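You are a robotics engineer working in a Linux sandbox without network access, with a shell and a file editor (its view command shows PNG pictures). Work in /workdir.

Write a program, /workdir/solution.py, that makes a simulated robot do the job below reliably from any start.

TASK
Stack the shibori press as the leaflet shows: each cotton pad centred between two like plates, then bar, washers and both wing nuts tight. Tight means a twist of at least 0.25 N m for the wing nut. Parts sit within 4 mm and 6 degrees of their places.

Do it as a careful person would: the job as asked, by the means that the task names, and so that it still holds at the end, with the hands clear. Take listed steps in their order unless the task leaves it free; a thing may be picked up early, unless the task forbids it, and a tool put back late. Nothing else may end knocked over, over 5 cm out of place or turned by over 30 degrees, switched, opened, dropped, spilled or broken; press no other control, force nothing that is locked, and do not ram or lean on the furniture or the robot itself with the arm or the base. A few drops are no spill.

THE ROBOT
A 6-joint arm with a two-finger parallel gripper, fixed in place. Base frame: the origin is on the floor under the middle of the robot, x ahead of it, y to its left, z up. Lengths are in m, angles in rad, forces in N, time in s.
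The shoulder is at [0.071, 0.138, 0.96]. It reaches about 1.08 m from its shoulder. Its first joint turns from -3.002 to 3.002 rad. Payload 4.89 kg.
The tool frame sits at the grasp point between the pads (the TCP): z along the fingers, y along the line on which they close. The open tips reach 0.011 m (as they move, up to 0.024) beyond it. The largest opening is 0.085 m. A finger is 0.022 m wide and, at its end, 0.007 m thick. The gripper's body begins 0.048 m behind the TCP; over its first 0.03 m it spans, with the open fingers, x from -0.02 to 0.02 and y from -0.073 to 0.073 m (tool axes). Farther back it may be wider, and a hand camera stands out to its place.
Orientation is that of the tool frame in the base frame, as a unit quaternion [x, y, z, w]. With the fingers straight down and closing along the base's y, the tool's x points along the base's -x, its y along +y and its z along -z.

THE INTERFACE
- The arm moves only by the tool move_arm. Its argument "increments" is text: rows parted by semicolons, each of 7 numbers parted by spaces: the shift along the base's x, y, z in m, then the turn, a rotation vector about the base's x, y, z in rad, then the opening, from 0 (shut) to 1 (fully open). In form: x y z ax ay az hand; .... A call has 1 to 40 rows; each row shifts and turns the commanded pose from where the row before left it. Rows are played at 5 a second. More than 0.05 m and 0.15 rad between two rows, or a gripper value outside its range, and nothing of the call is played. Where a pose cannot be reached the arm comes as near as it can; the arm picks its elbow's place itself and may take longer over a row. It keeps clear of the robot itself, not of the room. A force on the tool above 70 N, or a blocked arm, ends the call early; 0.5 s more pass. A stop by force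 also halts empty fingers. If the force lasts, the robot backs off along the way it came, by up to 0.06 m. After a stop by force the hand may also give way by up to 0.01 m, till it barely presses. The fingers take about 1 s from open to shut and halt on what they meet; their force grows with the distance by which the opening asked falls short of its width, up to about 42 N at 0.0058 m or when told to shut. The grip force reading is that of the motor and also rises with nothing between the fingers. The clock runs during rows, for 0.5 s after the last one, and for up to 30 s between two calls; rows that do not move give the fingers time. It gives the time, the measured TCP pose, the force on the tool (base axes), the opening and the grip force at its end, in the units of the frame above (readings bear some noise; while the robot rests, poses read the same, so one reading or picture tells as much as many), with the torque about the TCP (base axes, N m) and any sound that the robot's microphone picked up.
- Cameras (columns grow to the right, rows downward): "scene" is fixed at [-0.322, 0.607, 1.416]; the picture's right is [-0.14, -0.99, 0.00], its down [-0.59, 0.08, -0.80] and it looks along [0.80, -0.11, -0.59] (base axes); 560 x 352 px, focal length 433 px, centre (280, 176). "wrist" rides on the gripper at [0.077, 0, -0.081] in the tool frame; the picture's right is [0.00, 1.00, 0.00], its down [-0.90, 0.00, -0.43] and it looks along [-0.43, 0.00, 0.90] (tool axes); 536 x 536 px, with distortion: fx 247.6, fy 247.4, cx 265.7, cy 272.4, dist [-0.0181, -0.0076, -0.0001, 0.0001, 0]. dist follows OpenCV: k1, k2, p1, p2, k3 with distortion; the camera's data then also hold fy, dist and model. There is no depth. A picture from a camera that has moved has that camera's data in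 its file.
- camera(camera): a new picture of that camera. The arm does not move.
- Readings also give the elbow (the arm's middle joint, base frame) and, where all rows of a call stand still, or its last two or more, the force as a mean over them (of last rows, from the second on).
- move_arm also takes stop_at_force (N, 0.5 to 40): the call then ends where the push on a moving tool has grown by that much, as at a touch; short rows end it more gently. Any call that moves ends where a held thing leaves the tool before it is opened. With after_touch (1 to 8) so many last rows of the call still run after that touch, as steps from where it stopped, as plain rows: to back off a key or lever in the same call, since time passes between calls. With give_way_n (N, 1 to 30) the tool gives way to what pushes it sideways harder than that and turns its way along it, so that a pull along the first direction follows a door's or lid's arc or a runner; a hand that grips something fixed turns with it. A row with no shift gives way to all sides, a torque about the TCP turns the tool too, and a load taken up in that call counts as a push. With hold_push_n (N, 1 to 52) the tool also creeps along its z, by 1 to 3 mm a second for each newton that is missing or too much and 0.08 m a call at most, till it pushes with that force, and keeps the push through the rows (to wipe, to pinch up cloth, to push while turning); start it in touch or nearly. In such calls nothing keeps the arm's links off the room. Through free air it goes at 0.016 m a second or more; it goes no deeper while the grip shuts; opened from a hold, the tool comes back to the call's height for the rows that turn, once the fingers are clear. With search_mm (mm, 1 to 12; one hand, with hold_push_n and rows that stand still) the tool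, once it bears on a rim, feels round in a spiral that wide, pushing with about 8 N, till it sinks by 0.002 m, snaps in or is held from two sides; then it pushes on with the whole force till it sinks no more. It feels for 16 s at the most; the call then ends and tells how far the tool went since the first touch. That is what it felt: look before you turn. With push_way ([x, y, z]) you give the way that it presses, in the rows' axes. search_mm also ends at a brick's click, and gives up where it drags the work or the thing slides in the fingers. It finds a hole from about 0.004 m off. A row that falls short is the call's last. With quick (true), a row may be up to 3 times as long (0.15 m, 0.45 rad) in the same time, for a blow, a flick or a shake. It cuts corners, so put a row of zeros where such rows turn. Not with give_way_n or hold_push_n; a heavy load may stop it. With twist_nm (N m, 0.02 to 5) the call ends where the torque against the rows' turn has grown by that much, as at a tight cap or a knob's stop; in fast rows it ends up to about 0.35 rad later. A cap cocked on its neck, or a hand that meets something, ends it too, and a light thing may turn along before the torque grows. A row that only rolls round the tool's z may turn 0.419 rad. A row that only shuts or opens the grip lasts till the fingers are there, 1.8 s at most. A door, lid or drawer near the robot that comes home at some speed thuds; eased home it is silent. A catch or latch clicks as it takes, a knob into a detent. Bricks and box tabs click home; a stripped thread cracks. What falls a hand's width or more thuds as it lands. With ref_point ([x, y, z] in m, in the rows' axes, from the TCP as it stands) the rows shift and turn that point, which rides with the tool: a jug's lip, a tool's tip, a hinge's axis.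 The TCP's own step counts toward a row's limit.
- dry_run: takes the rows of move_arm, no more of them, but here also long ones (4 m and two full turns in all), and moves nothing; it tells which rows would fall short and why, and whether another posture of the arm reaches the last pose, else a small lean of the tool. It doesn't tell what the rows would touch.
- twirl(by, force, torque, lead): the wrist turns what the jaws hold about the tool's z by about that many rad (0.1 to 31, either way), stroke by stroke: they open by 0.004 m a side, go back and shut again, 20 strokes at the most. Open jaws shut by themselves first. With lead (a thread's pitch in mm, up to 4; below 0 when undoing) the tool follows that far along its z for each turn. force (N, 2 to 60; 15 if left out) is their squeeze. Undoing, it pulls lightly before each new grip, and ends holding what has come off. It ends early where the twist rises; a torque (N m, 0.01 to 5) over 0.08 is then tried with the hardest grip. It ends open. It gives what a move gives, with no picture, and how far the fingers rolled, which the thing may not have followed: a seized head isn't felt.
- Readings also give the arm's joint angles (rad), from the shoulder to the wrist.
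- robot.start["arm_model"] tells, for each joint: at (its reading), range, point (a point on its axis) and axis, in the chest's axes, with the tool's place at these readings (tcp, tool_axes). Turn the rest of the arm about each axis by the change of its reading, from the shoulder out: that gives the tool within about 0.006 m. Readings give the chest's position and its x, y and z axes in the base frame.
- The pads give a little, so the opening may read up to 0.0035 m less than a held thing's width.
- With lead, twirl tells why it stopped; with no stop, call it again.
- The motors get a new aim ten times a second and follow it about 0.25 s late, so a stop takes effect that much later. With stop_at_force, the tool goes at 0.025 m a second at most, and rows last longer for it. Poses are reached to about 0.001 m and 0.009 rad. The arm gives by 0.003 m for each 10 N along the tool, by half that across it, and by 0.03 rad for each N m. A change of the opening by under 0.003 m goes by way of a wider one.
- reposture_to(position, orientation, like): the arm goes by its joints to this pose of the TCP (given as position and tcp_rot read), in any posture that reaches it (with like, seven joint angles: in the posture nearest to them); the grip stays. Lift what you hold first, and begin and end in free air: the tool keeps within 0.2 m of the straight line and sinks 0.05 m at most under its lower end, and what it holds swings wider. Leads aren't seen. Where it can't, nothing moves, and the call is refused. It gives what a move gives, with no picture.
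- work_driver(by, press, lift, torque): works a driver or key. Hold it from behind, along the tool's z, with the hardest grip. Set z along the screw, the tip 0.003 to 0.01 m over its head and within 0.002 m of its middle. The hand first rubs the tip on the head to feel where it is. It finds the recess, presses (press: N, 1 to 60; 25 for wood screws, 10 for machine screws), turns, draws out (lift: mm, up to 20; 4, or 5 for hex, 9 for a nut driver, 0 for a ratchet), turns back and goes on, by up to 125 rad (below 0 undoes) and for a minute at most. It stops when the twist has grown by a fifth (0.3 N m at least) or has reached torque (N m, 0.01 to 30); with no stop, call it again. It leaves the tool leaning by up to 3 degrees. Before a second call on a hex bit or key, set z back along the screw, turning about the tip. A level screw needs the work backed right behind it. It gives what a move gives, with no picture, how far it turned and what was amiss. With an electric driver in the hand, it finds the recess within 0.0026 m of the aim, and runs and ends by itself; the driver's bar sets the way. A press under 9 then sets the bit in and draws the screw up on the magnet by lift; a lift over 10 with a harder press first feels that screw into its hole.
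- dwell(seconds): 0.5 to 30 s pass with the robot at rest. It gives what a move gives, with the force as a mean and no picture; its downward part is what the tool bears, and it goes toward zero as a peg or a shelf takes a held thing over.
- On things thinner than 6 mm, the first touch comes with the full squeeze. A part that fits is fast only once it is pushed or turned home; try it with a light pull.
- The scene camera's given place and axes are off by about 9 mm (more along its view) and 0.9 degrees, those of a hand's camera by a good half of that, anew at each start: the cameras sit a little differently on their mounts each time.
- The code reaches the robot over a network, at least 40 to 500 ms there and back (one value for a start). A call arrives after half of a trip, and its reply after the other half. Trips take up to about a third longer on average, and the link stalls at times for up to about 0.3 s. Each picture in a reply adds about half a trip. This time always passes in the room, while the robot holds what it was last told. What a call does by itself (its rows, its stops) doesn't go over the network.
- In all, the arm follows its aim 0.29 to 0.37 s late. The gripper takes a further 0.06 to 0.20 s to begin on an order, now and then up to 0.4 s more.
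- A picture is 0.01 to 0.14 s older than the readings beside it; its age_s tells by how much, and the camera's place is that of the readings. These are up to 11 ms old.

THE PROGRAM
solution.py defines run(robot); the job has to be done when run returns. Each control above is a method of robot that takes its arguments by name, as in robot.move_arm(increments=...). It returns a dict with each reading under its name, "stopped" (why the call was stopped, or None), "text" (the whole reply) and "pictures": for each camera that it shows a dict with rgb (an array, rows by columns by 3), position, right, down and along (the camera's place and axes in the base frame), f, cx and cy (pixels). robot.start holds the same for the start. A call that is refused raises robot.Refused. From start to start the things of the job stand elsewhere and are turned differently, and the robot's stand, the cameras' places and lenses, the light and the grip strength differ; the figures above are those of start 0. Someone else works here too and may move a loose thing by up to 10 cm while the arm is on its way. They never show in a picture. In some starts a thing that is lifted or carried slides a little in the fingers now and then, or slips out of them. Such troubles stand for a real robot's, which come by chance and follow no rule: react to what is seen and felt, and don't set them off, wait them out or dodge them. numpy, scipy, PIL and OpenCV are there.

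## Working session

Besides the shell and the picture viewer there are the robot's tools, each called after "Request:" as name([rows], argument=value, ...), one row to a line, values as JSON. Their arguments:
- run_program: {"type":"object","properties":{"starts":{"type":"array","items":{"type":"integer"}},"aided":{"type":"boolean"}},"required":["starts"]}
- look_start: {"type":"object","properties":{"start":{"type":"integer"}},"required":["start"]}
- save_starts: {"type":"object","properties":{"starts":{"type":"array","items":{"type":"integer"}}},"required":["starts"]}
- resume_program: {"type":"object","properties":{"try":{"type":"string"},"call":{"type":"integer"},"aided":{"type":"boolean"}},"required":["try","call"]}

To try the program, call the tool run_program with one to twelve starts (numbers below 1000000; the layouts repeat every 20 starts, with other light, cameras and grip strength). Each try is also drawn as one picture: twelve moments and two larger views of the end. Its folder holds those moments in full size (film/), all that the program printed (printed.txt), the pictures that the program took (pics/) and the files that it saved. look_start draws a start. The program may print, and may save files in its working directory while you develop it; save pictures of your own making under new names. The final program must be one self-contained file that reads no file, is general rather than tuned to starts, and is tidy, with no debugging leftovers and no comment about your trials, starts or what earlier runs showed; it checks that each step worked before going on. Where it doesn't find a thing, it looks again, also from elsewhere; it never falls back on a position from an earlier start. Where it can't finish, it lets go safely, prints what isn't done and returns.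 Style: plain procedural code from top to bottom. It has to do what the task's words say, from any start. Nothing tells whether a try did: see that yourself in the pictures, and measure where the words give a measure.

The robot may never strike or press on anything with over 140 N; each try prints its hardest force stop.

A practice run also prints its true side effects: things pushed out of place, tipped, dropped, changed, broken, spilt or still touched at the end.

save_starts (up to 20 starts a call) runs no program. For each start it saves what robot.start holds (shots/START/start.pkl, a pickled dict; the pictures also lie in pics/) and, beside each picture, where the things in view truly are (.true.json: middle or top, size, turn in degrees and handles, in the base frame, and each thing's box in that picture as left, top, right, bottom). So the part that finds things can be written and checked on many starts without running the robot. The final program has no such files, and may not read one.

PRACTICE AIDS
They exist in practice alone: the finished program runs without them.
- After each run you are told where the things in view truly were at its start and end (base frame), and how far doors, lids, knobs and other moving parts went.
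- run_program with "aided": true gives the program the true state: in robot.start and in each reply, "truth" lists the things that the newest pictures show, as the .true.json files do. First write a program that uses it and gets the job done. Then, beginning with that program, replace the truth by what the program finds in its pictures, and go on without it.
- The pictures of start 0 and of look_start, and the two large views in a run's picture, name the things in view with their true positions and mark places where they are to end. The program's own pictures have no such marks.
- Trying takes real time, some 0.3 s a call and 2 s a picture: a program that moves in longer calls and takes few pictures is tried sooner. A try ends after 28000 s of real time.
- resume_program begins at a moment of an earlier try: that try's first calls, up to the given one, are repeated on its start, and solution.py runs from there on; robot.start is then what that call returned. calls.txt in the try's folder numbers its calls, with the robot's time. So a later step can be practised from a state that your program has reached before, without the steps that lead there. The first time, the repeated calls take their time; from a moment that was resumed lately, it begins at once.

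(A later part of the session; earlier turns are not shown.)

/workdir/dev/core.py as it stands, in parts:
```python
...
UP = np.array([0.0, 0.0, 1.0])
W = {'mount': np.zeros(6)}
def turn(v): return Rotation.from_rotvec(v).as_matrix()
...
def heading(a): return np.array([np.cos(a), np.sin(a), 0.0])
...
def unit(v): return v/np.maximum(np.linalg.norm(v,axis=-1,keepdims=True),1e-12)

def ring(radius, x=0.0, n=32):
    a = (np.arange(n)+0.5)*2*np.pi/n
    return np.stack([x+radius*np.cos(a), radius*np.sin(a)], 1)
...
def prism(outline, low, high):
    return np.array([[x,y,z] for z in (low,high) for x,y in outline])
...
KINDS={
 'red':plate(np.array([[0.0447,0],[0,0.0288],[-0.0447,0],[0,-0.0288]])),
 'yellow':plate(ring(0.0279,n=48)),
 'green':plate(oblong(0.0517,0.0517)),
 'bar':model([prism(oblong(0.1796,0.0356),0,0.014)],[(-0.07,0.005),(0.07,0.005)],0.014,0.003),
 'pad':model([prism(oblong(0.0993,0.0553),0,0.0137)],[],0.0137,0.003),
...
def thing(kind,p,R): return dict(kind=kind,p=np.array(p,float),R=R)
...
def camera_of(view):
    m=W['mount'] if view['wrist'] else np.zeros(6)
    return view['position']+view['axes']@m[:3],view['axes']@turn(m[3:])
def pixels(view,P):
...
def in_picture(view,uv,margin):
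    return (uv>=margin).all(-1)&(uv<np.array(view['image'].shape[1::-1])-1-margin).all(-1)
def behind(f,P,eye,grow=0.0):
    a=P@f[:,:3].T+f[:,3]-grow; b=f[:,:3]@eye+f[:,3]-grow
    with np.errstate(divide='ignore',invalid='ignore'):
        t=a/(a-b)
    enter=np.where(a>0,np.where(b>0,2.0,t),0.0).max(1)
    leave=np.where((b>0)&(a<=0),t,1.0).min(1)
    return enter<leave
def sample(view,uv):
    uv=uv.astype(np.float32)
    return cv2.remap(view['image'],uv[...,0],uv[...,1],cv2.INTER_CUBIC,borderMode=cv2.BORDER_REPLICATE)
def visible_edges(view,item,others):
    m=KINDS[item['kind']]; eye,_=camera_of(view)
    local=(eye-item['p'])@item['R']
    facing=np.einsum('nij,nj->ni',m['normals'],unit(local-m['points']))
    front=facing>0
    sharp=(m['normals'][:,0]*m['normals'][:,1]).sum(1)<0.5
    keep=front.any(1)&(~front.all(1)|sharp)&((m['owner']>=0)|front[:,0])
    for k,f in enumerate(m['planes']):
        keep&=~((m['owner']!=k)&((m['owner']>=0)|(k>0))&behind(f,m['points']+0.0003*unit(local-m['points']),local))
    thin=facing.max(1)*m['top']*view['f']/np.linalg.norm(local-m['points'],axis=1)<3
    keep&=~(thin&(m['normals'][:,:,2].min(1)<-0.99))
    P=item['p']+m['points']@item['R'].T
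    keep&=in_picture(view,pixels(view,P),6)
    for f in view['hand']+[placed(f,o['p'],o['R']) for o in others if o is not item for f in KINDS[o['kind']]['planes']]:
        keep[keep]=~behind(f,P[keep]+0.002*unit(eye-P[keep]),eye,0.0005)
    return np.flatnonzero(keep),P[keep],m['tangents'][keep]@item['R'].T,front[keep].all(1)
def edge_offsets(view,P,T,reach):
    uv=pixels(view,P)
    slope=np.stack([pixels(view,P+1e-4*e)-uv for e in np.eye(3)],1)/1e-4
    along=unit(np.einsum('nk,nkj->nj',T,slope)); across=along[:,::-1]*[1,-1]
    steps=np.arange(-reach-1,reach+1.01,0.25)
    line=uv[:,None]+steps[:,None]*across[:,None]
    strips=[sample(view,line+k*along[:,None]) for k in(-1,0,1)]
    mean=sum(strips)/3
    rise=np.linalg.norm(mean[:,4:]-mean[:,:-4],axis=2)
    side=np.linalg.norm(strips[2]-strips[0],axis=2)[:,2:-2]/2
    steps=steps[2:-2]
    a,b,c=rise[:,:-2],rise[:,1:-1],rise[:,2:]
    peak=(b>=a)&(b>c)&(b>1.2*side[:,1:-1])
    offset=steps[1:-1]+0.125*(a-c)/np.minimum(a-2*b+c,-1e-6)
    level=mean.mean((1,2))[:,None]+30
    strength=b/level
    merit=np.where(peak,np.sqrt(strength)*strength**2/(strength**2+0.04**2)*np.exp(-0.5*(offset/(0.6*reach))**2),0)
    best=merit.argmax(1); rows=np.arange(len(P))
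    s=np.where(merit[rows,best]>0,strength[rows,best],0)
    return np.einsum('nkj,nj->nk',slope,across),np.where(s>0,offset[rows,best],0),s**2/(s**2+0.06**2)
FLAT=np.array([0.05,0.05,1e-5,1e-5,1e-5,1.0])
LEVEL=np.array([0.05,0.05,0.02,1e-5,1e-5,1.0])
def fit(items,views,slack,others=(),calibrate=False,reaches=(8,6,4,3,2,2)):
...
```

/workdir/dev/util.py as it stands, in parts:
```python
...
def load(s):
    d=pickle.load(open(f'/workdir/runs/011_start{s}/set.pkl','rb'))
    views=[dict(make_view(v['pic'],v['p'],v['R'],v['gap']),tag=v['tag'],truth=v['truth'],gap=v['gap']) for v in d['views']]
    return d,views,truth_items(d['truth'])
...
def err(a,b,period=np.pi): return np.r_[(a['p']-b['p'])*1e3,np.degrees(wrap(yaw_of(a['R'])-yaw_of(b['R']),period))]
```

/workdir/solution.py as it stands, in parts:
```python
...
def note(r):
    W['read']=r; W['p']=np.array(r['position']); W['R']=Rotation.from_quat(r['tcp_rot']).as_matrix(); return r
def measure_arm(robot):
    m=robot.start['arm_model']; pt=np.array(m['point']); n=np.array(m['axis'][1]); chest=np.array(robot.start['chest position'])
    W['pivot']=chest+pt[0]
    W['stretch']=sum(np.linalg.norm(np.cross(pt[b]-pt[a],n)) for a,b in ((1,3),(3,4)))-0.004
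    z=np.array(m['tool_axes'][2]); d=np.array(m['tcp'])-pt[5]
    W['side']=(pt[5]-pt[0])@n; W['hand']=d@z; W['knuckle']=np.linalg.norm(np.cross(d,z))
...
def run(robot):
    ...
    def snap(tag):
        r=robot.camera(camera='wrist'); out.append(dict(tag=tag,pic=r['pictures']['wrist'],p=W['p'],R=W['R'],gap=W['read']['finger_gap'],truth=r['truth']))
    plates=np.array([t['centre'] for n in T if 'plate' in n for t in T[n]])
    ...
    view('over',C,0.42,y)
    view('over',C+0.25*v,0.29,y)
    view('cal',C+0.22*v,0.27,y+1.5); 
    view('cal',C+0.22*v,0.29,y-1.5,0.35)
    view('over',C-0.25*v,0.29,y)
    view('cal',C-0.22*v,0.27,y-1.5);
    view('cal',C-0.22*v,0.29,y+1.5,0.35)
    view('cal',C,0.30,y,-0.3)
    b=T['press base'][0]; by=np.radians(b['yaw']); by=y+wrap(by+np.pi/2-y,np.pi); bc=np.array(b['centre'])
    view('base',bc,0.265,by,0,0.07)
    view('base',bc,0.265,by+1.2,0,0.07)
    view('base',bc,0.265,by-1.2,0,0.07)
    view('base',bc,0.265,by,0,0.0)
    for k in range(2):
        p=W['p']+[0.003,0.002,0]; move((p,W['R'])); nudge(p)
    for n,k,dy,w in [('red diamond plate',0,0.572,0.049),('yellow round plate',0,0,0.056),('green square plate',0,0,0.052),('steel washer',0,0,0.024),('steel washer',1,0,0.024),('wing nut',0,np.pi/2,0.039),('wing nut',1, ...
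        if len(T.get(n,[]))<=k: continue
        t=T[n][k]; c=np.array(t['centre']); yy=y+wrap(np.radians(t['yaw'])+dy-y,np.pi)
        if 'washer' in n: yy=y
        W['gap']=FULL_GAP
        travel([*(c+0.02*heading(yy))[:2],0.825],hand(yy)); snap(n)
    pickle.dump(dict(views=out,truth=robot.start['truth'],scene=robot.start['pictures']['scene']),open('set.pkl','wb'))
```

```bash
cd /workdir/dev; cat > t5.py <<'E'
from util import *
import matplotlib
E
python3 t5.py 2>&1 | tail -1; cat > t5.py <<'E'
from util import *
from collections import defaultdict
M=pickle.load(open('mounts.pkl','rb'))
acc=defaultdict(list); rng=np.random.default_rng(0)
for s in S:
    d,views,T=load(s); W['mount']=M[s].copy()
    C=np.mean([t['p'] for t in T if t['kind'] in('red','yellow','green')],0); C[2]=0.749
    u=heading(np.pi/4); v=heading(3*np.pi/4)
    def col(view,P):
        uv=pixels(view,P); ok=in_picture(view,uv,3)
        for f in view['hand']: ok&=~behind(f,P,camera_of(view)[0])
        return np.log(np.maximum(sample(view,uv[None])[0][ok],0)+10)
    B=C+rng.uniform(-0.12,0.12,(2000,1))*u+rng.uniform(-0.35,0.35,(2000,1))*v
    g=np.median(col(views[0],B),0); print(s,np.exp(g)-10, [np.round(np.exp(np.median(col(w,B),0))-10)[1] for w in views[:8]])
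    for view in views:
        cb=col(view,B)
        if len(cb)<50: continue
        gl=np.median(cb[:,1])
        def add(k,P):
            c=col(view,P)
            if len(c): acc[k].append(np.c_[c[:,0]-c[:,1]-g[0]+g[1],c[:,2]-c[:,1]-g[2]+g[1],c[:,1]-gl])
        add('board',B[:100]); add('table',C+rng.uniform(-0.1,0.1,(30,1))*u-rng.uniform(0.43,0.47,(30,1))*v)
        for t in T:
            m=KINDS[t['kind']]
            L={'bar':(0.06,0.015),'pad':(0.045,0.025),'washer':None,'nut':None,'base':(0.06,0.05)}.get(t['kind'],(0.06,0.009))
            if L: Q=np.c_[rng.uniform(-1,1,(20,2))*L,np.full(20,m['top'])]
            else: Q=np.c_[ring(0.008 if t['kind']=='washer' else 0.006,n=12),np.full(12,m['top'])]
            add(t['kind'],t['p']+Q@t['R'].T)
for k in acc:
    a=np.vstack(acc[k]); print(k.ljust(7),*[np.percentile(a[:,i],[2,10,50,90,98]) for i in range(3)])
E
python3 t5.py
```

```text
ModuleNotFoundError: No module named 'matplotlib'
0 [197.22 178.19 153.88] [np.float32(178.0), np.float32(150.0), np.float32(166.0), np.float32(166.0), np.float32(168.0), np.float32(177.0), np.float32(188.0), np.float32(183.0)]
1 [202.35 185.65 159.86] [np.float32(186.0), np.float32(188.0), np.float32(189.0), np.float32(191.0), np.float32(168.0), np.float32(195.0), np.float32(195.0), np.float32(211.0)]
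2 [182.79 162.79 141.19] [np.float32(163.0), np.float32(157.0), np.float32(159.0), np.float32(166.0), np.float32(171.0), np.float32(167.0), np.float32(158.0), np.float32(188.0)]
5 [199.   179.88 151.97] [np.float32(180.0), np.float32(152.0), np.float32(154.0), np.float32(170.0), np.float32(170.0), np.float32(177.0), np.float32(169.0), np.float32(176.0)]
7 [204.79 177.13 147.13] [np.float32(177.0), np.float32(137.0), np.float32(167.0), np.float32(168.0), np.float32(170.0), np.float32(167.0), np.float32(168.0), np.float32(197.0)]
10 [134.18 121.72 106.18] [np.float32(122.0), np.float32(101.0), np.float32(114.0), np.float32(117.0), np.float32(129.0), np.float32(115.0), np.float32(115.0), np.float32(134.0)]
12 [202.26 177.35 150.93] [np.float32(177.0), np.float32(133.0), np.float32(150.0), np.float32(146.0), np.float32(168.0), np.float32(159.0), np.float32(158.0), np.float32(169.0)]
13 [180.62 155.92 122.48] [np.float32(156.0), np.float32(136.0), np.float32(136.0), np.float32(129.0), np.float32(133.0), np.float32(146.0), np.float32(146.0), np.float32(173.0)]
14 [155.14 162.15 153.53] [np.float32(162.0), np.float32(135.0), np.float32(132.0), np.float32(141.0), np.float32(143.0), np.float32(160.0), np.float32(149.0), np.float32(146.0)]
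19 [167.97 146.48 121.11] [np.float32(146.0), np.float32(148.0), np.float32(144.0), np.float32(138.0), np.float32(139.0), np.float32(154.0), np.float32(155.0), np.float32(162.0)]
board   [-0.71 -0.08 -0.02  0.16  1.2 ] [-1.28 -0.56  0.03  0.09  0.15] [-1.15 -0.59 -0.01  0.21  0.38]
table   [-0.05  0.01  0.03  0.05  0.1 ] [-0.12 -0.11 -0.09 -0.03  0.04] [-0.14 -0.03  0.1   0.2   0.32]
base    [-0.14 -0.11 -0.04 -0.02 -0.  ] [0.   0.04 0.08 0.14 0.18] [-0.51 -0.42 -0.12  0.37  0.47]
red     [0.44 0.59 1.04 1.34 1.41] [0.06 0.08 0.11 0.16 0.17] [-1.22 -1.12 -0.85 -0.38 -0.17]
pad     [-0.12 -0.08 -0.05 -0.03 -0.03] [0.03 0.04 0.06 0.09 0.14] [-0.    0.17  0.31  0.4   0.44]
yellow  [-0.11 -0.07  0.03  0.11  0.12] [-1.82 -1.58 -1.03 -0.68 -0.42] [0.02 0.17 0.27 0.4  0.55]
green   [-0.82 -0.8  -0.64 -0.39 -0.31] [-0.82 -0.78 -0.56 -0.26 -0.13] [-0.39 -0.11  0.01  0.14  0.22]
bar     [0.12 0.14 0.16 0.19 0.21] [-0.33 -0.29 -0.22 -0.17 -0.14] [-0.42 -0.2  -0.05  0.07  0.13]
washer  [-0.14 -0.07 -0.03  0.02  0.04] [-0.05 -0.01  0.06  0.12  0.18] [-0.59 -0.45 -0.19  0.51  0.71]
nut     [-0.03  0.1   0.2   0.25  0.28] [-1.01 -0.91 -0.68 -0.26 -0.02] [-0.91 -0.78 -0.5  -0.17  0.44]
```

```bash
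cd /workdir/dev; cat >> core.py <<'E'

COLOUR={'red':((0.3,2),(-0.3,0.5),(-3,0.3)),'yellow':((-0.25,0.25),(-3,-0.35),(-0.25,2)),'green':((-2,-0.22),(-2,-0.05),(-0.7,1)),
        'bar':((0.09,0.35),(-0.5,-0.11),(-0.8,0.5)),'nut':((-0.08,0.45),(-2,-0.25),(-1.6,0.8)),'pad':((-0.2,0.04),(-0.02,0.25),(0.08,2)),
        'washer':((-0.2,0.08),(-0.1,0.3),(-0.9,2)),'base':((-0.2,0.06),(-0.03,0.3),(-0.9,2))}
def likeness(kind,view,rgb):
    c=np.log(np.maximum(rgb,0)+10)-W['grey']
    features=(c[...,0]-c[...,1],c[...,2]-c[...,1],c[...,1]+W['grey'][1]-np.log(view['level']+10))
    return np.prod([np.clip(0.5+np.minimum(x-lo,hi-x)/soft,0,1) for x,(lo,hi),soft in zip(features,COLOUR[kind],(0.06,0.06,0.15))],0)
def in_sight(view,P):
    uv=pixels(view,P); eye,_=camera_of(view)
    ok=in_picture(view,uv,2)&(unit(eye-P)[...,2]>0.5)
    for f in view['hand']: ok[ok]=~behind(f,P[ok],eye)
    return uv,ok
def direction_field(image):
    gx,gy=[cv2.Sobel(image,cv2.CV_32F,*d,scale=1/8).reshape(*image.shape[:2],-1) for d in((1,0),(0,1))]
    return np.stack([(gx*gx-gy*gy).sum(2),(2*gx*gy).sum(2)],2),(gx*gx+gy*gy).sum(2)[...,None]
def stencil(kind,yaw,cell):
    m=KINDS[kind]; n=int(np.abs(np.vstack(m['solids'])[:,:2]).max()*1.15/cell)+5
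    fine=np.zeros((8*n+4,8*n+4),np.float32); R=turn(yaw*UP)
    at=lambda P:np.round((P@R.T)[:,:2]/cell*4+4*n+1.5).astype(np.int32)
    for s in m['solids']: cv2.fillConvexPoly(fine,cv2.convexHull(at(s)),1)
    for x,r in m['holes']: cv2.fillConvexPoly(fine,at(prism(ring(r,x),0,0)[:32]),0)
    inside=cv2.resize(fine,(2*n+1,2*n+1),interpolation=cv2.INTER_AREA)
    field,energy=direction_field(cv2.GaussianBlur(inside,(0,0),0.8))
    size=np.sqrt(energy)+1e-6
    border=cv2.dilate(inside,np.ones((7,7)))-inside
    return np.dstack([field/size/size.sum(),0.7*inside/inside.sum()-(0 if kind in('washer','base') else 0.4)*border/border.sum()]).astype(np.float32)
def search(kind,views,centre,yaw,half,count):
    small=kind in('washer','nut'); cell=0.001 if small else 0.002
    X,Y=np.meshgrid(*[np.arange(-h,h,cell) for h in half])
    grid=centre+KINDS[kind]['top']*UP+X[...,None]*heading(yaw)+Y[...,None]*heading(yaw+np.pi/2)
    total=np.zeros((*X.shape,3),np.float32); weight=np.full((*X.shape,1),1e-3,np.float32)
    for view in views:
        uv,ok=in_sight(view,grid); rgb=sample(view,uv)
        field,energy=direction_field(np.log(np.maximum(rgb,0)+30))
        d=camera_of(view)[0]-grid
        k=(cv2.erode(ok.astype(np.float32),np.ones((3,3)))*(0.3*d[...,2]/(d*d).sum(2))**3)[...,None]
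        total+=k*np.dstack([field/(energy+0.02**2),likeness(kind,view,rgb)]); weight+=k
    angles=[0.0] if kind=='washer' else np.arange(0,np.pi,np.pi/(18 if small else 60))
    best=np.full(X.shape,-1.0); best_yaw=np.zeros(X.shape)
    n=len(stencil(kind,0,cell))//2
    padded=cv2.copyMakeBorder(total/weight,n,n,n,n,cv2.BORDER_CONSTANT)
    for a in angles:
        score=cv2.matchTemplate(padded,stencil(kind,a,cell),cv2.TM_CCORR)
        best_yaw[score>best]=a; best=np.maximum(best,score)
    found=[]
    for _ in range(count):
        at=np.unravel_index(best.argmax(),best.shape)
        found.append(dict(thing(kind,grid[at]-KINDS[kind]['top']*UP,turn((yaw+best_yaw[at])*UP)),score=best[at]))
        best[np.hypot(X-X[at],Y-Y[at])<(0.015 if small else 0.035)]=-1
    return found
E
cat >> util.py <<'E'
def prep(s,M):
    d,views,T=load(s); W['mount']=M[s].copy()
    C=np.mean([t['p'] for t in T if t['kind'] in('red','yellow','green')],0); C[2]=0.749
    X,Y=np.meshgrid(np.linspace(-0.36,0.36,60),np.linspace(-0.13,0.13,25))
    B=C+X[...,None]*heading(-np.pi/4)+Y[...,None]*heading(np.pi/4)
    for i,v in enumerate(views):
        uv,ok=in_sight(v,B); c=np.median(sample(v,uv)[ok],0); v['level']=c[1]
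        if i==0: W['grey']=np.log(c+10)
    return d,views,T,C
E
cat > t6.py <<'E'
from util import *
import time,sys
M=pickle.load(open('mounts.pkl','rb'))
for s in S:
    d,views,T,C=prep(s,M); out=[]; t0=time.time()
    V=[views[i] for i in eval(sys.argv[1])]
    for kind,n,lev in[('red',2,.009),('yellow',2,.009),('green',2,.009),('base',1,0),('bar',1,0),('pad',3,0),('washer',2,.009),('nut',2,0)]:
        F=search(kind,V,C+lev*UP,-np.pi/4,(0.52,0.27),n+2); o=[]
        for f in F:
            fit([f],V,LEVEL,(),False,(5,3,2,2))
            e=min((err(f,t) for t in T if t['kind']==kind),key=lambda e:np.hypot(e[0],e[1]))
            good=np.linalg.norm(e[:3])<3 and(kind=='washer' or abs(e[3])<4)
            o.append(('%.2f/%.2f' if good else '(%.2f/%.2f)' if np.hypot(e[0],e[1])>10 else '!%.2f/%.2f!')%(f['score'],f['support']))
        out.append(kind+' '+' '.join(o))
    print(s,'%.0fs'%(time.time()-t0),' | '.join(out[:4]),'\n     ',' | '.join(out[4:]),flush=True)
E
python3 t6.py "0,1,2,4,5,7"
```

```text
0 23s red 1.50/0.85 1.45/0.87 (0.82/0.71) (0.82/0.70) | yellow 1.56/0.89 1.54/0.88 (0.82/0.65) (0.78/0.62) | green 1.44/0.81 1.43/0.87 (0.73/0.64) (0.73/0.66) | base 1.42/0.61 (1.08/0.11) (1.06/0.22) 
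      bar 1.49/0.80 (0.98/0.39) (0.96/0.38) | pad 1.52/0.72 1.49/0.78 1.33/0.71 (0.87/0.29) (0.82/0.48) | washer 1.50/0.80 1.38/0.72 (1.03/0.36) (1.02/0.37) | nut 0.96/0.62 0.94/0.63 (0.67/0.17) (0.67/0.15)
1 26s red 1.44/0.87 1.39/0.85 (0.80/0.71) (0.79/0.70) | yellow 1.53/0.89 1.52/0.87 (0.78/0.65) (0.76/0.63) | green 1.43/0.81 1.41/0.86 (0.71/0.66) (0.71/0.64) | base 1.41/0.59 (1.13/0.23) (1.06/0.25) 
      bar 1.47/0.83 (0.96/0.40) (0.96/0.41) | pad 1.52/0.76 1.47/0.83 1.43/0.75 (0.82/0.48) (0.79/0.49) | washer 1.51/0.84 1.37/0.79 (1.03/0.36) (0.99/0.38) | nut 1.09/0.68 0.95/0.66 (0.64/0.16) (0.63/0.18)
2 29s red 1.49/0.85 1.46/0.87 (0.83/0.71) (0.82/0.71) | yellow 1.56/0.88 1.54/0.88 (0.80/0.65) (0.78/0.63) | green 1.43/0.85 1.43/0.80 (0.74/0.65) (0.73/0.65) | base 1.39/0.60 (1.07/0.23) (1.02/0.28) 
      bar 1.46/0.84 (0.95/0.47) (0.94/0.51) | pad 1.52/0.78 1.48/0.81 1.44/0.74 (0.85/0.46) (0.81/0.47) | washer 1.51/0.85 1.36/0.77 (1.01/0.31) (1.00/0.35) | nut 1.08/0.65 0.96/0.62 (0.71/0.17) (0.68/0.13)
5 24s red 1.49/0.87 1.44/0.87 (0.83/0.72) (0.82/0.72) | yellow 1.54/0.91 1.53/0.90 (0.81/0.65) (0.78/0.63) | green 1.44/0.87 1.44/0.82 (0.73/0.66) (0.72/0.66) | base 1.40/0.64 (1.07/0.23) (0.97/0.26) 
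      bar 1.45/0.82 (0.92/0.52) (0.92/0.46) | pad 1.53/0.77 1.46/0.80 1.29/0.76 (0.93/0.32) (0.83/0.45) | washer 1.45/0.81 1.36/0.74 (1.02/0.35) (1.01/0.28) | nut 1.07/0.65 0.89/0.63 (0.70/0.15) (0.69/0.15)
7 25s red 1.47/0.82 1.45/0.85 (0.83/0.66) (0.81/0.64) | yellow 1.55/0.83 1.52/0.81 (0.80/0.62) (0.78/0.61) | green 1.41/0.83 1.40/0.76 (0.73/0.60) (0.73/0.58) | base 1.44/0.55 (1.08/0.12) (1.08/0.20) 
      bar 1.50/0.76 (0.99/0.38) (0.98/0.38) | pad 1.54/0.67 1.51/0.77 1.49/0.67 (0.85/0.26) (0.82/0.33) | washer 1.53/0.78 1.39/0.70 (1.00/0.29) (1.00/0.27) | nut 1.04/0.61 0.93/0.57 (0.66/0.16) (0.66/0.20)
10 24s red 1.47/0.87 1.46/0.87 (0.85/0.73) (0.85/0.73) | yellow 1.56/0.91 1.54/0.91 (0.79/0.63) (0.79/0.65) | green 1.44/0.86 1.40/0.79 (0.74/0.67) (0.73/0.67) | base 1.43/0.58 (1.07/0.23) (1.06/0.09) 
      bar 1.49/0.81 (0.97/0.41) (0.97/0.41) | pad 1.51/0.76 1.49/0.81 1.41/0.75 (0.84/0.48) (0.84/0.30) | washer 1.50/0.83 1.38/0.75 (1.03/0.34) (0.99/0.27) | nut 1.08/0.64 0.98/0.62 (0.73/0.16) (0.70/0.16)
12 22s red 1.46/0.85 1.44/0.86 (0.85/0.68) (0.84/0.67) | yellow 1.56/0.86 1.54/0.85 (0.79/0.65) (0.78/0.61) | green 1.41/0.79 1.40/0.84 (0.74/0.61) (0.74/0.62) | base 1.46/0.58 (1.11/0.21) (1.07/0.13) 
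      bar 1.49/0.80 (0.98/0.40) (0.98/0.40) | pad 1.54/0.68 1.51/0.75 1.46/0.72 (0.86/0.35) (0.86/0.43) | washer 1.54/0.81 1.37/0.72 (1.02/0.44) (1.01/0.30) | nut 1.07/0.63 0.95/0.59 (0.71/0.15) (0.69/0.16)
13 23s red 1.48/0.85 1.47/0.87 (0.85/0.69) (0.82/0.71) | yellow 1.54/0.88 1.52/0.88 (0.81/0.65) (0.79/0.61) | green 1.45/0.80 1.45/0.85 (0.75/0.64) (0.73/0.65) | base 1.53/0.55 (1.15/0.22) (1.13/0.13) 
      bar 1.49/0.79 (0.99/0.40) (0.98/0.40) | pad 1.53/0.77 1.48/0.79 1.37/0.76 (0.85/0.36) (0.83/0.45) | washer 1.52/0.81 1.38/0.72 (1.02/0.32) (1.01/0.29) | nut 0.99/0.62 0.93/0.61 (0.69/0.18) (0.69/0.15)
14 23s red 1.49/0.86 1.44/0.87 (0.86/0.74) (0.86/0.72) | yellow 1.58/0.92 1.57/0.90 (0.81/0.65) (0.77/0.63) | green 1.44/0.81 1.41/0.87 (0.76/0.68) (0.76/0.67) | base 1.46/0.61 (1.17/0.25) (1.08/0.28) 
      bar 1.44/0.85 (0.96/0.47) (0.95/0.44) | pad 1.52/0.75 1.50/0.75 1.39/0.72 (0.84/0.45) (0.81/0.45) | washer 1.49/0.83 1.35/0.74 (1.01/0.43) (0.99/0.29) | nut 1.08/0.62 0.92/0.54 (0.71/0.16) (0.70/0.16)
19 23s red 1.47/0.83 1.44/0.83 (0.83/0.63) (0.83/0.65) | yellow 1.53/0.82 1.52/0.84 (0.81/0.61) (0.78/0.58) | green 1.40/0.83 1.36/0.76 (0.73/0.58) (0.72/0.59) | base 1.49/0.52 (1.12/0.21) (1.11/0.20) 
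      bar 1.46/0.75 (0.97/0.51) (0.92/0.42) | pad 1.52/0.68 1.48/0.72 1.44/0.68 (0.87/0.28) (0.85/0.42) | washer 1.52/0.75 1.35/0.63 (1.04/0.26) (1.02/0.29) | nut 0.95/0.52 0.90/0.58 (0.71/0.14) (0.69/0.15)
```

```bash
cd /workdir/dev; cat > main.py <<'E'
"""Stacks the shibori press: plates and pads on the two rods, then bar, washers and wing nuts.

Every part is found and measured by fitting a model of its edges to the hand camera's pictures.
Lengths are in m, angles in rad. A thing's pose (p, R) is that of the middle of its underside.
"""
from types import SimpleNamespace

import cv2
import numpy as np
from scipy.spatial import ConvexHull
from scipy.spatial.transform import Rotation

# The leaflet's order, from the bottom up: the part and its place along the press.
ROD = 0.07
ORDER = [('red', 0), ('pad', 0), ('red', 0), ('yellow', 0), ('pad', 0), ('yellow', 0),
         ('green', 0), ('pad', 0), ('green', 0), ('bar', 0),
         ('washer', -ROD), ('washer', ROD), ('nut', -ROD), ('nut', ROD)]
PLATES = ('red', 'yellow', 'green')
PLATE_LENGTH = 0.166
REST_HEIGHT = 0.009        # of the rests that plates and washers are laid out on
SLAB_HEIGHT = 0.022
ROD_HEIGHT = 0.15
THREAD_START = 0.014       # a nut slides this far down a rod before its thread takes
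PITCH = 0.00125
SNUG, TIGHT = 0.12, 0.42   # twists in N m
FULL_GAP = 0.0853
CARRY_HEIGHT = 0.205       # of the tool over the bench

# How far a fit may shift (x, y, z) and turn (about x, y, z) a thing.
FLAT = [0.05, 0.05, 1e-5, 1e-5, 1e-5, 1.0]
LEVEL = [0.05, 0.05, 0.02, 1e-5, 1e-5, 1.0]
LOOSE = [0.05, 0.05, 0.02, 0.1, 0.1, 1.0]
GRIPPED = [0.005, 0.005, 0.002, 0.1, 0.1, 0.2]

UP = np.array([0.0, 0.0, 1.0])
DOWN = np.diag([-1.0, 1.0, -1.0])

arm = SimpleNamespace()    # the robot, its last readings and what it holds
room = SimpleNamespace()   # what has been seen so far


# ---------------------------------------------------------------- geometry

def turn(vector):
    return Rotation.from_rotvec(vector).as_matrix()


def rotvec(R):
    return Rotation.from_matrix(R).as_rotvec()


def wrap(angle, period=2 * np.pi):
    return (angle + period / 2) % period - period / 2


def heading(angle):
    return np.array([np.cos(angle), np.sin(angle), 0.0])


def yaw_of(R):
    return np.arctan2(R[1, 0] - R[0, 1], R[0, 0] + R[1, 1])


def tilt_of(R):
    return np.arccos(min(1.0, abs(R[2, 2])))


def unit(v):
    return v / np.maximum(np.linalg.norm(v, axis=-1, keepdims=True), 1e-12)


def apart(a, b):
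    """The level distance between two points."""
    return np.hypot(a[0] - b[0], a[1] - b[1])


def ring(radius, x=0.0, corners=32):
    a = (np.arange(corners) + 0.5) * 2 * np.pi / corners
    return np.stack([x + radius * np.cos(a), radius * np.sin(a)], 1)


def oblong(length, width, x=0.0):
    return np.array([[1, 1], [-1, 1], [-1, -1], [1, -1]]) * [length / 2, width / 2] + [x, 0]


def prism(outline, low, high):
    return np.array([[x, y, z] for z in (low, high) for x, y in outline])


def faces(corners):
    """The planes (normal, offset) that bound a convex solid."""
    return np.unique(ConvexHull(corners).equations.round(7) + 0.0, axis=0)


def posed(planes, p, R):
    normals = planes[:, :3] @ R.T
    return np.c_[normals, planes[:, 3] - normals @ p]


def outside(planes, points):
    """About how far each point lies outside a convex solid."""
    return (points @ planes[:, :3].T + planes[:, 3]).max(1)


def hidden(planes, points, eye):
    """Which points a convex solid hides from the eye."""
    a = points @ planes[:, :3].T + planes[:, 3]
    b = planes[:, :3] @ eye + planes[:, 3]
    t = a / np.where(a == b, 1e-12, a - b)
    enter = np.where(a > 0, np.where(b > 0, 2.0, t), 0.0).max(1)
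    leave = np.where((b > 0) & (a <= 0), t, 1.0).min(1)
    return enter < leave


# ---------------------------------------------------------------- the parts and the hand

def model(solids, holes, top, spacing=0.003, **facts):
    """Samples the edges of a part made of convex solids, with round holes in its top face."""
    planes = [faces(solid) for solid in solids]
    rows = []
    for k, corners in enumerate(solids):
        hull = ConvexHull(corners)
        for i, neighbours in enumerate(hull.neighbors):
            for j in neighbours[neighbours > i]:
                n1, n2 = hull.equations[[i, j], :3]
                a, b = corners[np.intersect1d(hull.simplices[i], hull.simplices[j])]
                count = int(np.ceil(np.linalg.norm(b - a) / spacing)) if n1 @ n2 < 0.9999 else 0
                rows += [[*(a + (s + 0.5) / count * (b - a)), *unit(b - a), *n1, *n2, k] for s in range(count)]
    for x, radius in holes:
        for a in np.arange(16) * np.pi / 8:
            rows.append([*([x, 0, top] + radius * heading(a)), *heading(a + np.pi / 2), *UP, *-heading(a), -1])
    rows = np.array(rows)
    for k, solid in enumerate(planes):
        rows = rows[np.isin(rows[:, 12], (k, -1)) | (outside(solid, rows[:, :3]) > 1e-4)]
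    return SimpleNamespace(solids=solids, planes=planes, holes=holes, top=top, points=rows[:, :3],
                           tangents=rows[:, 3:6], normals=rows[:, 6:12].reshape(-1, 2, 3), owner=rows[:, 12],
                           small=np.abs(rows[:, :2]).max() < 0.03, **facts)


def plate(middle, **facts):
    solids = [prism(oblong(0.1657, 0.0217), 0.0004, 0.008), prism(middle, 0.0004, 0.008)]
    return model(solids, [(-ROD, 0.005), (ROD, 0.005)], 0.008, height=0.008, tips=0.001, enough=0.5, **facts)


# The solids follow the edges as they are seen, just inside the parts' bevels.
# colour: ranges of log(red / green), log(blue / green) and log(brightness), all against the board's grey.
# width, yaws, tips: the grip's opening, its turns against the part, the fingertips' height on the part.
# enough: the share of its edges that must show in the pictures.
WING = [(0.006, 0.002), (0.0193, 0.011), (0.0193, 0.017), (0.018, 0.02), (0.012, 0.019), (0.006, 0.01)]
WINGS = [np.array([[side * x, y, z] for x, z in WING for y in (-0.002, 0.002)]) for side in (-1, 1)]
RODS = [prism(ring(0.0038, x, 16), 0.0214, 0.1494) for x in (-ROD, ROD)]
KINDS = {
    'red': plate(np.array([[0.0447, 0], [0, 0.0288], [-0.0447, 0], [0, -0.0288]]), name='red diamond plate',
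                 colour=((0.25, 2), (-0.3, 0.5), (-3, 0.5)), width=0.0488, yaws=(0.572, -0.572)),
    'yellow': plate(ring(0.0279, corners=48), name='yellow round plate',
                    colour=((-0.25, 0.25), (-3, -0.3), (-0.5, 2)), width=0.056, yaws=(0,)),
    'green': plate(oblong(0.0517, 0.0517), name='green square plate',
                   colour=((-2, -0.2), (-2, -0.03), (-1.2, 1)), width=0.052, yaws=(0,)),
    'pad': model([prism(oblong(0.0993, 0.0553), 0, 0.0137)], [], 0.0137, name='cotton pad', height=0.014,
                 colour=((-0.2, 0.04), (-0.02, 0.25), (0, 2)), width=0.056, yaws=(0,), tips=0.002, enough=0.5),
    'bar': model([prism(oblong(0.1796, 0.0356), 0, 0.014)], [(-ROD, 0.005), (ROD, 0.005)], 0.014, name='bar',
                 height=0.014, colour=((0.09, 0.35), (-0.5, -0.11), (-0.8, 0.5)), width=0.036, yaws=(0,),
                 tips=0.002, enough=0.55),
    'washer': model([prism(ring(0.012), 0.0004, 0.003)], [(0, 0.0043)], 0.003, name='washer', height=0.003,
                    colour=((-0.2, 0.08), (-0.1, 0.3), (-0.9, 2)), width=0.024, yaws=np.arange(6) * np.pi / 6,
                    tips=-0.0005, enough=0.45),
    'nut': model([prism(ring(0.008, corners=24), 0, 0.01)] + WINGS, [(0, 0.0041)], 0.01, 0.0015, name='wing nut',
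                 height=0.02, colour=((-0.08, 0.45), (-2, -0.25), (-1.6, 0.8)), width=0.039, yaws=(np.pi / 2,),
                 tips=0.0105, enough=0.35),
    'base': model([prism(oblong(0.1992, 0.1092), 0, 0.0214)] + RODS, [], 0.0214, 0.004, name='press base',
                  colour=((-0.2, 0.06), (-0.03, 0.3), (-0.9, 2)), enough=0.35),
    'rods': model(RODS, [], 0.0214, enough=0.45),
}


def thing(kind, p, R):
    return SimpleNamespace(kind=kind, p=np.array(p, float), R=R, support=0.0)


def solids_of(item):
    return [posed(planes, item.p, item.R) for planes in KINDS[item.kind].planes]


def tip_reach(gap):
    """How far the fingertips reach beyond the tool's point; they swing on arcs."""
    return 0.011 + 0.05715 * (np.sqrt(1 - (gap / 0.1143 - 0.11) ** 2) - 0.772)


def hand_solids(gap, p, R):
    """The gripper's body, the camera, the box opposite it, and both fingers with their links."""
    tip, g = tip_reach(gap), gap / 2
    solids = [prism(oblong(0.04, 0.15), -0.075, -0.055), prism(oblong(0.038, 0.036, 0.08), -0.2, -0.083),
              prism(oblong(0.032, 0.032, -0.044), -0.2, -0.083)]
    finger = [(g, tip + 0.001), (g + 0.009, tip + 0.001), (g + 0.018, tip - 0.045), (g, tip - 0.045)]
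    link = [(g, tip - 0.04), (g + 0.02, tip - 0.035), (g + 0.036, tip - 0.062), (0.075, -0.07), (0, -0.07)]
    for outline, half in ((finger, 0.0125), (link, 0.021)):
        solids += [np.array([[x, side * y, z] for x in (-half, half) for y, z in outline]) for side in (-1, 1)]
    return [posed(faces(solid), p, R) for solid in solids]


# ---------------------------------------------------------------- moving

def note(reading):
    arm.reading = reading
    arm.p = np.array(reading['position'])
    arm.R = Rotation.from_quat(reading['tcp_rot']).as_matrix()


def measure_arm(start):
    """Takes from the arm's model the lengths that bound its reach."""
    links = start['arm_model']
    points, across, along = np.array(links['point']), np.array(links['axis'][1]), np.array(links['tool_axes'][2])
    to_tool = np.array(links['tcp']) - points[5]
    arm.pivot = np.array(start['chest position']) + points[0]
    arm.stretch = sum(np.linalg.norm(np.cross(points[b] - points[a], across)) for a, b in ((1, 3), (3, 4))) - 0.004
    arm.side = (points[5] - points[0]) @ across
    arm.hand = to_tool @ along
    arm.knuckle = np.linalg.norm(np.cross(to_tool, along))


def hand(yaw, lean=0.0):
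    """The tool pointing down, with its camera looking towards yaw."""
    return turn(yaw * UP) @ turn([0, -lean, 0]) @ DOWN


def bearing(p):
    """The hand's yaw at which the wrist joint is in the middle of its range."""
    d = p - arm.pivot
    return np.arctan2(d[1], d[0]) - np.arcsin(min(1.0, arm.side / np.hypot(d[0], d[1])))


def wrist_turn(p, R):
    return wrap(yaw_of(R @ DOWN) - bearing(p))


def reachable(p, R):
    d = p - arm.hand * R[:, 2] - arm.pivot
    out = np.sqrt(max(d[0] ** 2 + d[1] ** 2 - arm.side ** 2, 0)) - arm.knuckle
    return np.hypot(out, d[2]) < arm.stretch


def within_reach(p, R):
    p = np.array(p, float)
    inward = unit((arm.pivot - p) * [1, 1, 0])
    while not reachable(p, R) and apart(p, arm.pivot) > 0.3:
        p += 0.004 * inward
    return p


def play(steps, rest=0, **options):
    """Plays shifts and turns, then rests; False if something stopped the arm."""
    rows = [[*step, arm.gap / FULL_GAP] for step in [*steps] + [[0] * 6] * rest]
    for first in range(0, len(rows), 40):
        text = '; '.join(' '.join('%.6f' % value for value in row) for row in rows[first:first + 40])
        note(arm.robot.move_arm(increments=text, **options))
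        if arm.reading['stopped']:
            return False
    return True


def move(*poses, step=0.04, rest=1, **options):
    """Goes through the poses in straight lines, turning the way that keeps the wrist in its range."""
    p, R, steps = arm.p, arm.R, []
    for end, end_R in poses:
        begin = p
        yaws = [bearing(q) + wrist_turn(q, Q) for q, Q in ((p, R), (end, end_R))]
        leans = [rotvec(turn(-yaw * UP) @ Q @ DOWN) for yaw, Q in zip(yaws, (R, end_R))]
        swing = np.hypot(yaws[1] - yaws[0], np.linalg.norm(leans[1] - leans[0]))
        count = int(max(1, np.ceil(max(np.linalg.norm(end - begin) / step, swing / 0.135))))
        for s in np.arange(1, count + 1) / count:
            q = begin + s * (end - begin)
            Q = turn(np.interp(s, (0, 1), yaws) * UP) @ turn(leans[0] + s * (leans[1] - leans[0])) @ DOWN
            steps.append([*(q - p), *rotvec(Q @ R.T)])
            p, R = q, Q
    return play(steps, rest, **options)


def overhead(p, R):
    return within_reach([p[0], p[1], max(p[2], room.level + CARRY_HEIGHT)], R), R


def travel(p, R):
    """Goes up, across and, feeling its way, down to the pose; False if it did not get there."""
    p = within_reach(p, R)
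    above = overhead(p, R)
    if not move(overhead(arm.p, arm.R), above, rest=2):
        return False
    if above[0][2] > p[2] + 0.001:
        move((p, R), step=0.005, rest=2, stop_at_force=8)
    return np.linalg.norm(arm.p - p) < 0.01


def settle(p, R, lever=0.02, tolerance=0.0004):
    """Trims the pose until points within lever of the tool are on their marks."""
    for _ in range(6):
        shift, swing = p - arm.p, rotvec(R @ arm.R.T)
        if np.hypot(*shift[:2]) + lever * abs(swing[2]) < tolerance and abs(shift[2]) < 0.0006:
            return
        if np.linalg.norm(shift) > 0.01 or np.linalg.norm(swing) > 0.1:
            return
        play([0.6 * np.r_[shift, swing]], rest=1)


def lower(height, step, force):
    """Goes straight down to that height; True if the tool met something on the way."""
    drop = arm.p[2] - height
    count = int(np.ceil(drop / step))
    return count > 0 and not play([[0, 0, -drop / count, 0, 0, 0]] * count, stop_at_force=force)


def fingers(gap):
    arm.gap = min(gap, FULL_GAP)
    play([], rest=3)


def gripping(kind):
    return -0.005 < arm.reading['finger_gap'] - KINDS[kind].width < 0.003


def let_go():
    """Opens a little and rises straight up until the fingers are over the rods."""
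    if arm.gap == 0:
        fingers(arm.reading['finger_gap'] + 0.012)
    arm.held = None
    top = room.level + CARRY_HEIGHT
    if arm.p[2] < top:
        move((arm.p + min(0.03, top - arm.p[2]) * UP, arm.R), step=0.008, rest=0)
        move(overhead(arm.p, arm.R), step=0.02)


# ---------------------------------------------------------------- pictures

def look(camera='wrist'):
    """A new picture, with what is needed to project into it."""
    reply = arm.robot.camera(camera=camera)
    picture = reply['pictures'][camera]
    return view_of(picture, camera == 'wrist')


def view_of(picture, on_hand):
    view = SimpleNamespace(
        image=cv2.GaussianBlur(picture['rgb'].astype(np.float32), (0, 0), 0.6), on_hand=on_hand,
        eye=np.array(picture['position']), axes=np.array([picture[k] for k in ('right', 'down', 'along')]).T,
        f=np.array([picture['f'], picture.get('fy', picture['f'])]), middle=np.array([picture['cx'], picture['cy']]),
        dist=picture.get('dist', np.zeros(5)), screens=[], held=None)
    view.grey = np.median(view.image, (0, 1))
    if on_hand:
        solids = hand_solids(arm.reading['finger_gap'], arm.p, arm.R)
        view.screens = solids[:1] + solids[3:]
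        if arm.held:
            view.held = thing(arm.held.kind, arm.p + arm.R @ arm.held.p, arm.R @ arm.held.R)
        uv, seen = in_sight(view, bench_grid(room.centre, (0.37, 0.13), 0.01))
        view.grey = np.median(sample(view, uv)[seen], 0) if seen.sum() > 30 else room.grey
    return view


def camera_of(view):
    """The camera's place and axes, corrected for how it really sits on the hand."""
    if not view.on_hand:
        return view.eye, view.axes
    return view.eye + view.axes @ room.mount[:3], view.axes @ turn(room.mount[3:])


def pixels(view, points):
    eye, axes = camera_of(view)
    d = (points - eye) @ axes
    x, y = [d[..., k] / np.maximum(d[..., 2], 1e-3) for k in (0, 1)]
    k1, k2, p1, p2, k3 = view.dist
    r2 = np.minimum(x * x + y * y, 3.0)
    gain = 1 + r2 * (k1 + r2 * (k2 + r2 * k3))
    return np.stack([x * gain + 2 * p1 * x * y + p2 * (r2 + 2 * x * x),
                     y * gain + 2 * p2 * x * y + p1 * (r2 + 2 * y * y)], -1) * view.f + view.middle


def sample(view, uv):
    uv = uv.astype(np.float32)
    return cv2.remap(view.image, uv[..., 0], uv[..., 1], cv2.INTER_CUBIC, borderMode=cv2.BORDER_REPLICATE)


def in_sight(view, points, item=None, others=()):
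    """The pixels of points (of the item), and which of them neither the hand nor other things hide."""
    eye, _ = camera_of(view)
    uv = pixels(view, points)
    seen = (uv >= 6).all(-1) & (uv < np.array(view.image.shape[1::-1]) - 7).all(-1)
    lifted = points + 0.002 * unit(eye - points)
    things = [other for other in (view.held, *others) if other and other is not item]
    for planes in view.screens + [planes for other in things for planes in solids_of(other)]:
        seen[seen] = ~hidden(planes - [0, 0, 0, 0.0005], lifted[seen], eye)
    return uv, seen


def bench_grid(centre, half, cell):
    along, across = np.meshgrid(*[np.arange(-h, h, cell) for h in half])
    return centre + along[..., None] * heading(room.yaw) + across[..., None] * heading(room.yaw + np.pi / 2)


def likeness(kind, view, rgb):
    """From 0 to 1: how well colours suit that kind of part."""
    tint = np.log((room.grey if view.on_hand else view.grey) + 10)
    r, g, b = np.moveaxis(np.log(np.maximum(rgb, 0) + 10) - tint, -1, 0)
    features = (r - g, b - g, g + tint[1] - np.log(view.grey[1] + 10))
    return np.prod([np.clip(0.5 + np.minimum(x - low, high - x) / soft, 0, 1)
                    for x, (low, high), soft in zip(features, KINDS[kind].colour, (0.06, 0.06, 0.15))], 0)


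# ---------------------------------------------------------------- fitting models to pictures

def visible_edges(view, item, others):
    """Points and directions of the item's outlines and creases that this view should show."""
    m = KINDS[item.kind]
    eye = (camera_of(view)[0] - item.p) @ item.R
    to_eye = unit(eye - m.points)
    facing = np.einsum('nij,nj->ni', m.normals, to_eye)
    front = facing > 0
    sharp = (m.normals[:, 0] * m.normals[:, 1]).sum(1) < 0.5
    keep = front.any(1) & (sharp | ~front.all(1)) & ((m.owner >= 0) | front[:, 0])
    for k, planes in enumerate(m.planes):
        keep &= ~((np.maximum(m.owner, 0) != k) & hidden(planes, m.points + 0.0003 * to_eye, eye))
    # The lower edge of a side that is only a pixel or two wide merges with its upper edge.
    narrow = facing.max(1) * m.top * view.f[0] / np.linalg.norm(eye - m.points, axis=1) < 3
    keep &= ~(narrow & (m.normals[:, :, 2].min(1) < -0.99))
    points = item.p + m.points[keep] @ item.R.T
    seen = in_sight(view, points, item, others)[1]
    return points[seen], m.tangents[keep][seen] @ item.R.T


def edge_offsets(view, points, tangents, reach):
    """Looks across each expected edge: its pixels per m of shift, the offset found, and a weight."""
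    uv = pixels(view, points)
    slope = np.stack([pixels(view, points + 1e-4 * axis) - uv for axis in np.eye(3)], 1) / 1e-4
    along = unit(np.einsum('nk,nkj->nj', tangents, slope))
    across = along[:, ::-1] * [1, -1]
    steps = np.arange(-reach - 1, reach + 1.01, 0.25)
    strips = [sample(view, (uv + k * along)[:, None] + steps[:, None] * across[:, None]) for k in (-1, 0, 1)]
    mean = sum(strips) / 3
    rise = np.linalg.norm(mean[:, 4:] - mean[:, :-4], axis=2)
    sideways = np.linalg.norm(strips[2] - strips[0], axis=2)[:, 3:-3] / 2
    a, b, c = rise[:, :-2], rise[:, 1:-1], rise[:, 2:]
    offset = steps[3:-3] + 0.125 * (a - c) / np.minimum(a - 2 * b + c, -1e-6)
    peak = (b >= a) & (b > c) & (b > 1.2 * sideways)
    offset = np.where(peak, offset, 0)
    strength = peak * b / (mean.mean((1, 2))[:, None] + 30)
    merit = strength ** 2.5 / (strength ** 2 + 0.04 ** 2) * np.exp(-0.5 * (offset / (0.6 * reach)) ** 2)
    best = np.arange(len(points)), merit.argmax(1)
    return np.einsum('nkj,nj->nk', slope, across), offset[best], strength[best] ** 2 / (strength[best] ** 2 + 0.06 ** 2)


def fit(items, views, slack, others=(), calibrate=False, reaches=(9, 7, 5, 3, 2, 2)):
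    """Moves the items (and the camera on its mount) until their edges lie on those in the views."""
    n = 6 * len(items)
    prior = np.r_[np.tile(slack, len(items)), [0.01] * 3 + [0.02] * 3 if calibrate else [1e-7] * 6] ** -2.0
    moved = np.zeros(n + 6)
    for reach in reaches:
        found = []
        for i, item in enumerate(items):
            item.support = 0.0
            for view in views:
                points, tangents = visible_edges(view, item, others)
                if len(points) < 12:
                    continue
                eye, axes = camera_of(view)
                slope, offset, weight = edge_offsets(view, points, tangents, reach)
                rows = np.zeros((len(points), n + 6))
                rows[:, 6 * i:6 * i + 6] = np.c_[slope, np.cross(points - item.p, slope)]
                rows[:, n:] = -np.c_[slope @ axes, np.cross(points - eye, slope) @ axes]
                found.append((rows, offset, weight, np.full(len(points), i)))
        if not found:
            return
        rows, offset, weight, whose = map(np.concatenate, zip(*found))
        step = np.zeros(n + 6)
        for scale in reach * np.array([0.6, 0.4, 0.25, 0.2]):
            trust = weight / (1 + ((offset - rows @ step) / scale) ** 2) ** 2
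            step = np.linalg.solve(rows.T @ (trust[:, None] * rows) + np.diag(prior),
                                   rows.T @ (trust * offset) - prior * moved)
        moved += step
        room.mount = room.mount + step[n:]
        agreement = weight * np.exp(-0.5 * ((offset - rows @ step) / 0.7) ** 2)
        for i, item in enumerate(items):
            item.p = item.p + step[6 * i:6 * i + 3]
            item.R = turn(step[6 * i + 3:6 * i + 6]) @ item.R
            item.support = agreement[whose == i].sum() / max((whose == i).sum(), 1)


def confirmed(item, views, others=()):
    """Whether the fitted item shows enough of its edges, and its own colour."""
    m = KINDS[item.kind]
    if item.support < m.enough or item.kind in ('base', 'rods'):
        return item.support >= m.enough
    rim = m.points[(m.owner >= 0) & (np.abs(m.points[:, 2] - m.top) < 1e-4)]
    face = item.p + (rim * [0.75, 0.75, 1]) @ item.R.T
    shares = []
    for view in views:
        uv, seen = in_sight(view, face, item, others)
        shares += list(likeness(item.kind, view, sample(view, uv[None])[0])[seen])
    return len(shares) > 0 and np.mean(shares) > 0.4


def edge_field(image):
    """The edges' doubled direction, which is the same from dark to light and back, and their energy."""
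    gx, gy = [cv2.Sobel(image, cv2.CV_32F, *d, scale=1 / 8).reshape(*image.shape[:2], -1) for d in ((1, 0), (0, 1))]
    return np.dstack([(gx * gx - gy * gy).sum(2), (2 * gx * gy).sum(2)]), (gx * gx + gy * gy).sum(2)[..., None]


def stencil(kind, yaw, cell):
    """The part from above: its edge field, and its face against its surroundings."""
    m = KINDS[kind]
    n = int(np.linalg.norm(m.points[:, :2], axis=1).max() / cell) + 5
    fine = np.zeros((8 * n + 4, 8 * n + 4), np.float32)
    shapes = [(solid, 1) for solid in m.solids] + [(prism(ring(r, x), 0, 0), 0) for x, r in m.holes]
    for corners, value in shapes:
        outline = np.round((corners @ turn(yaw * UP).T)[:, :2] / cell * 4 + 4 * n + 1.5).astype(np.int32)
        cv2.fillConvexPoly(fine, cv2.convexHull(outline), value)
    face = cv2.resize(fine, (2 * n + 1, 2 * n + 1), interpolation=cv2.INTER_AREA)
    field, energy = edge_field(cv2.GaussianBlur(face, (0, 0), 0.8))
    size = np.sqrt(energy) + 1e-6
    border = cv2.dilate(face, np.ones((7, 7))) - face
    contrast = 0 if kind in ('washer', 'base') else 0.4
    return np.dstack([field / size / size.sum(), 0.7 * face / face.sum() - contrast * border / border.sum()])


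def search(kind, views, centre, half, count):
    """The likeliest poses of a part lying level with centre, from the views merged into one map."""
    m = KINDS[kind]
    cell = 0.0012 if m.small else 0.0025
    grid = bench_grid(centre + m.top * UP, half, cell)
    total, weights = np.zeros(grid.shape), np.full((*grid.shape[:2], 1), 1e-3)
    for view in views:
        uv, seen = in_sight(view, grid)
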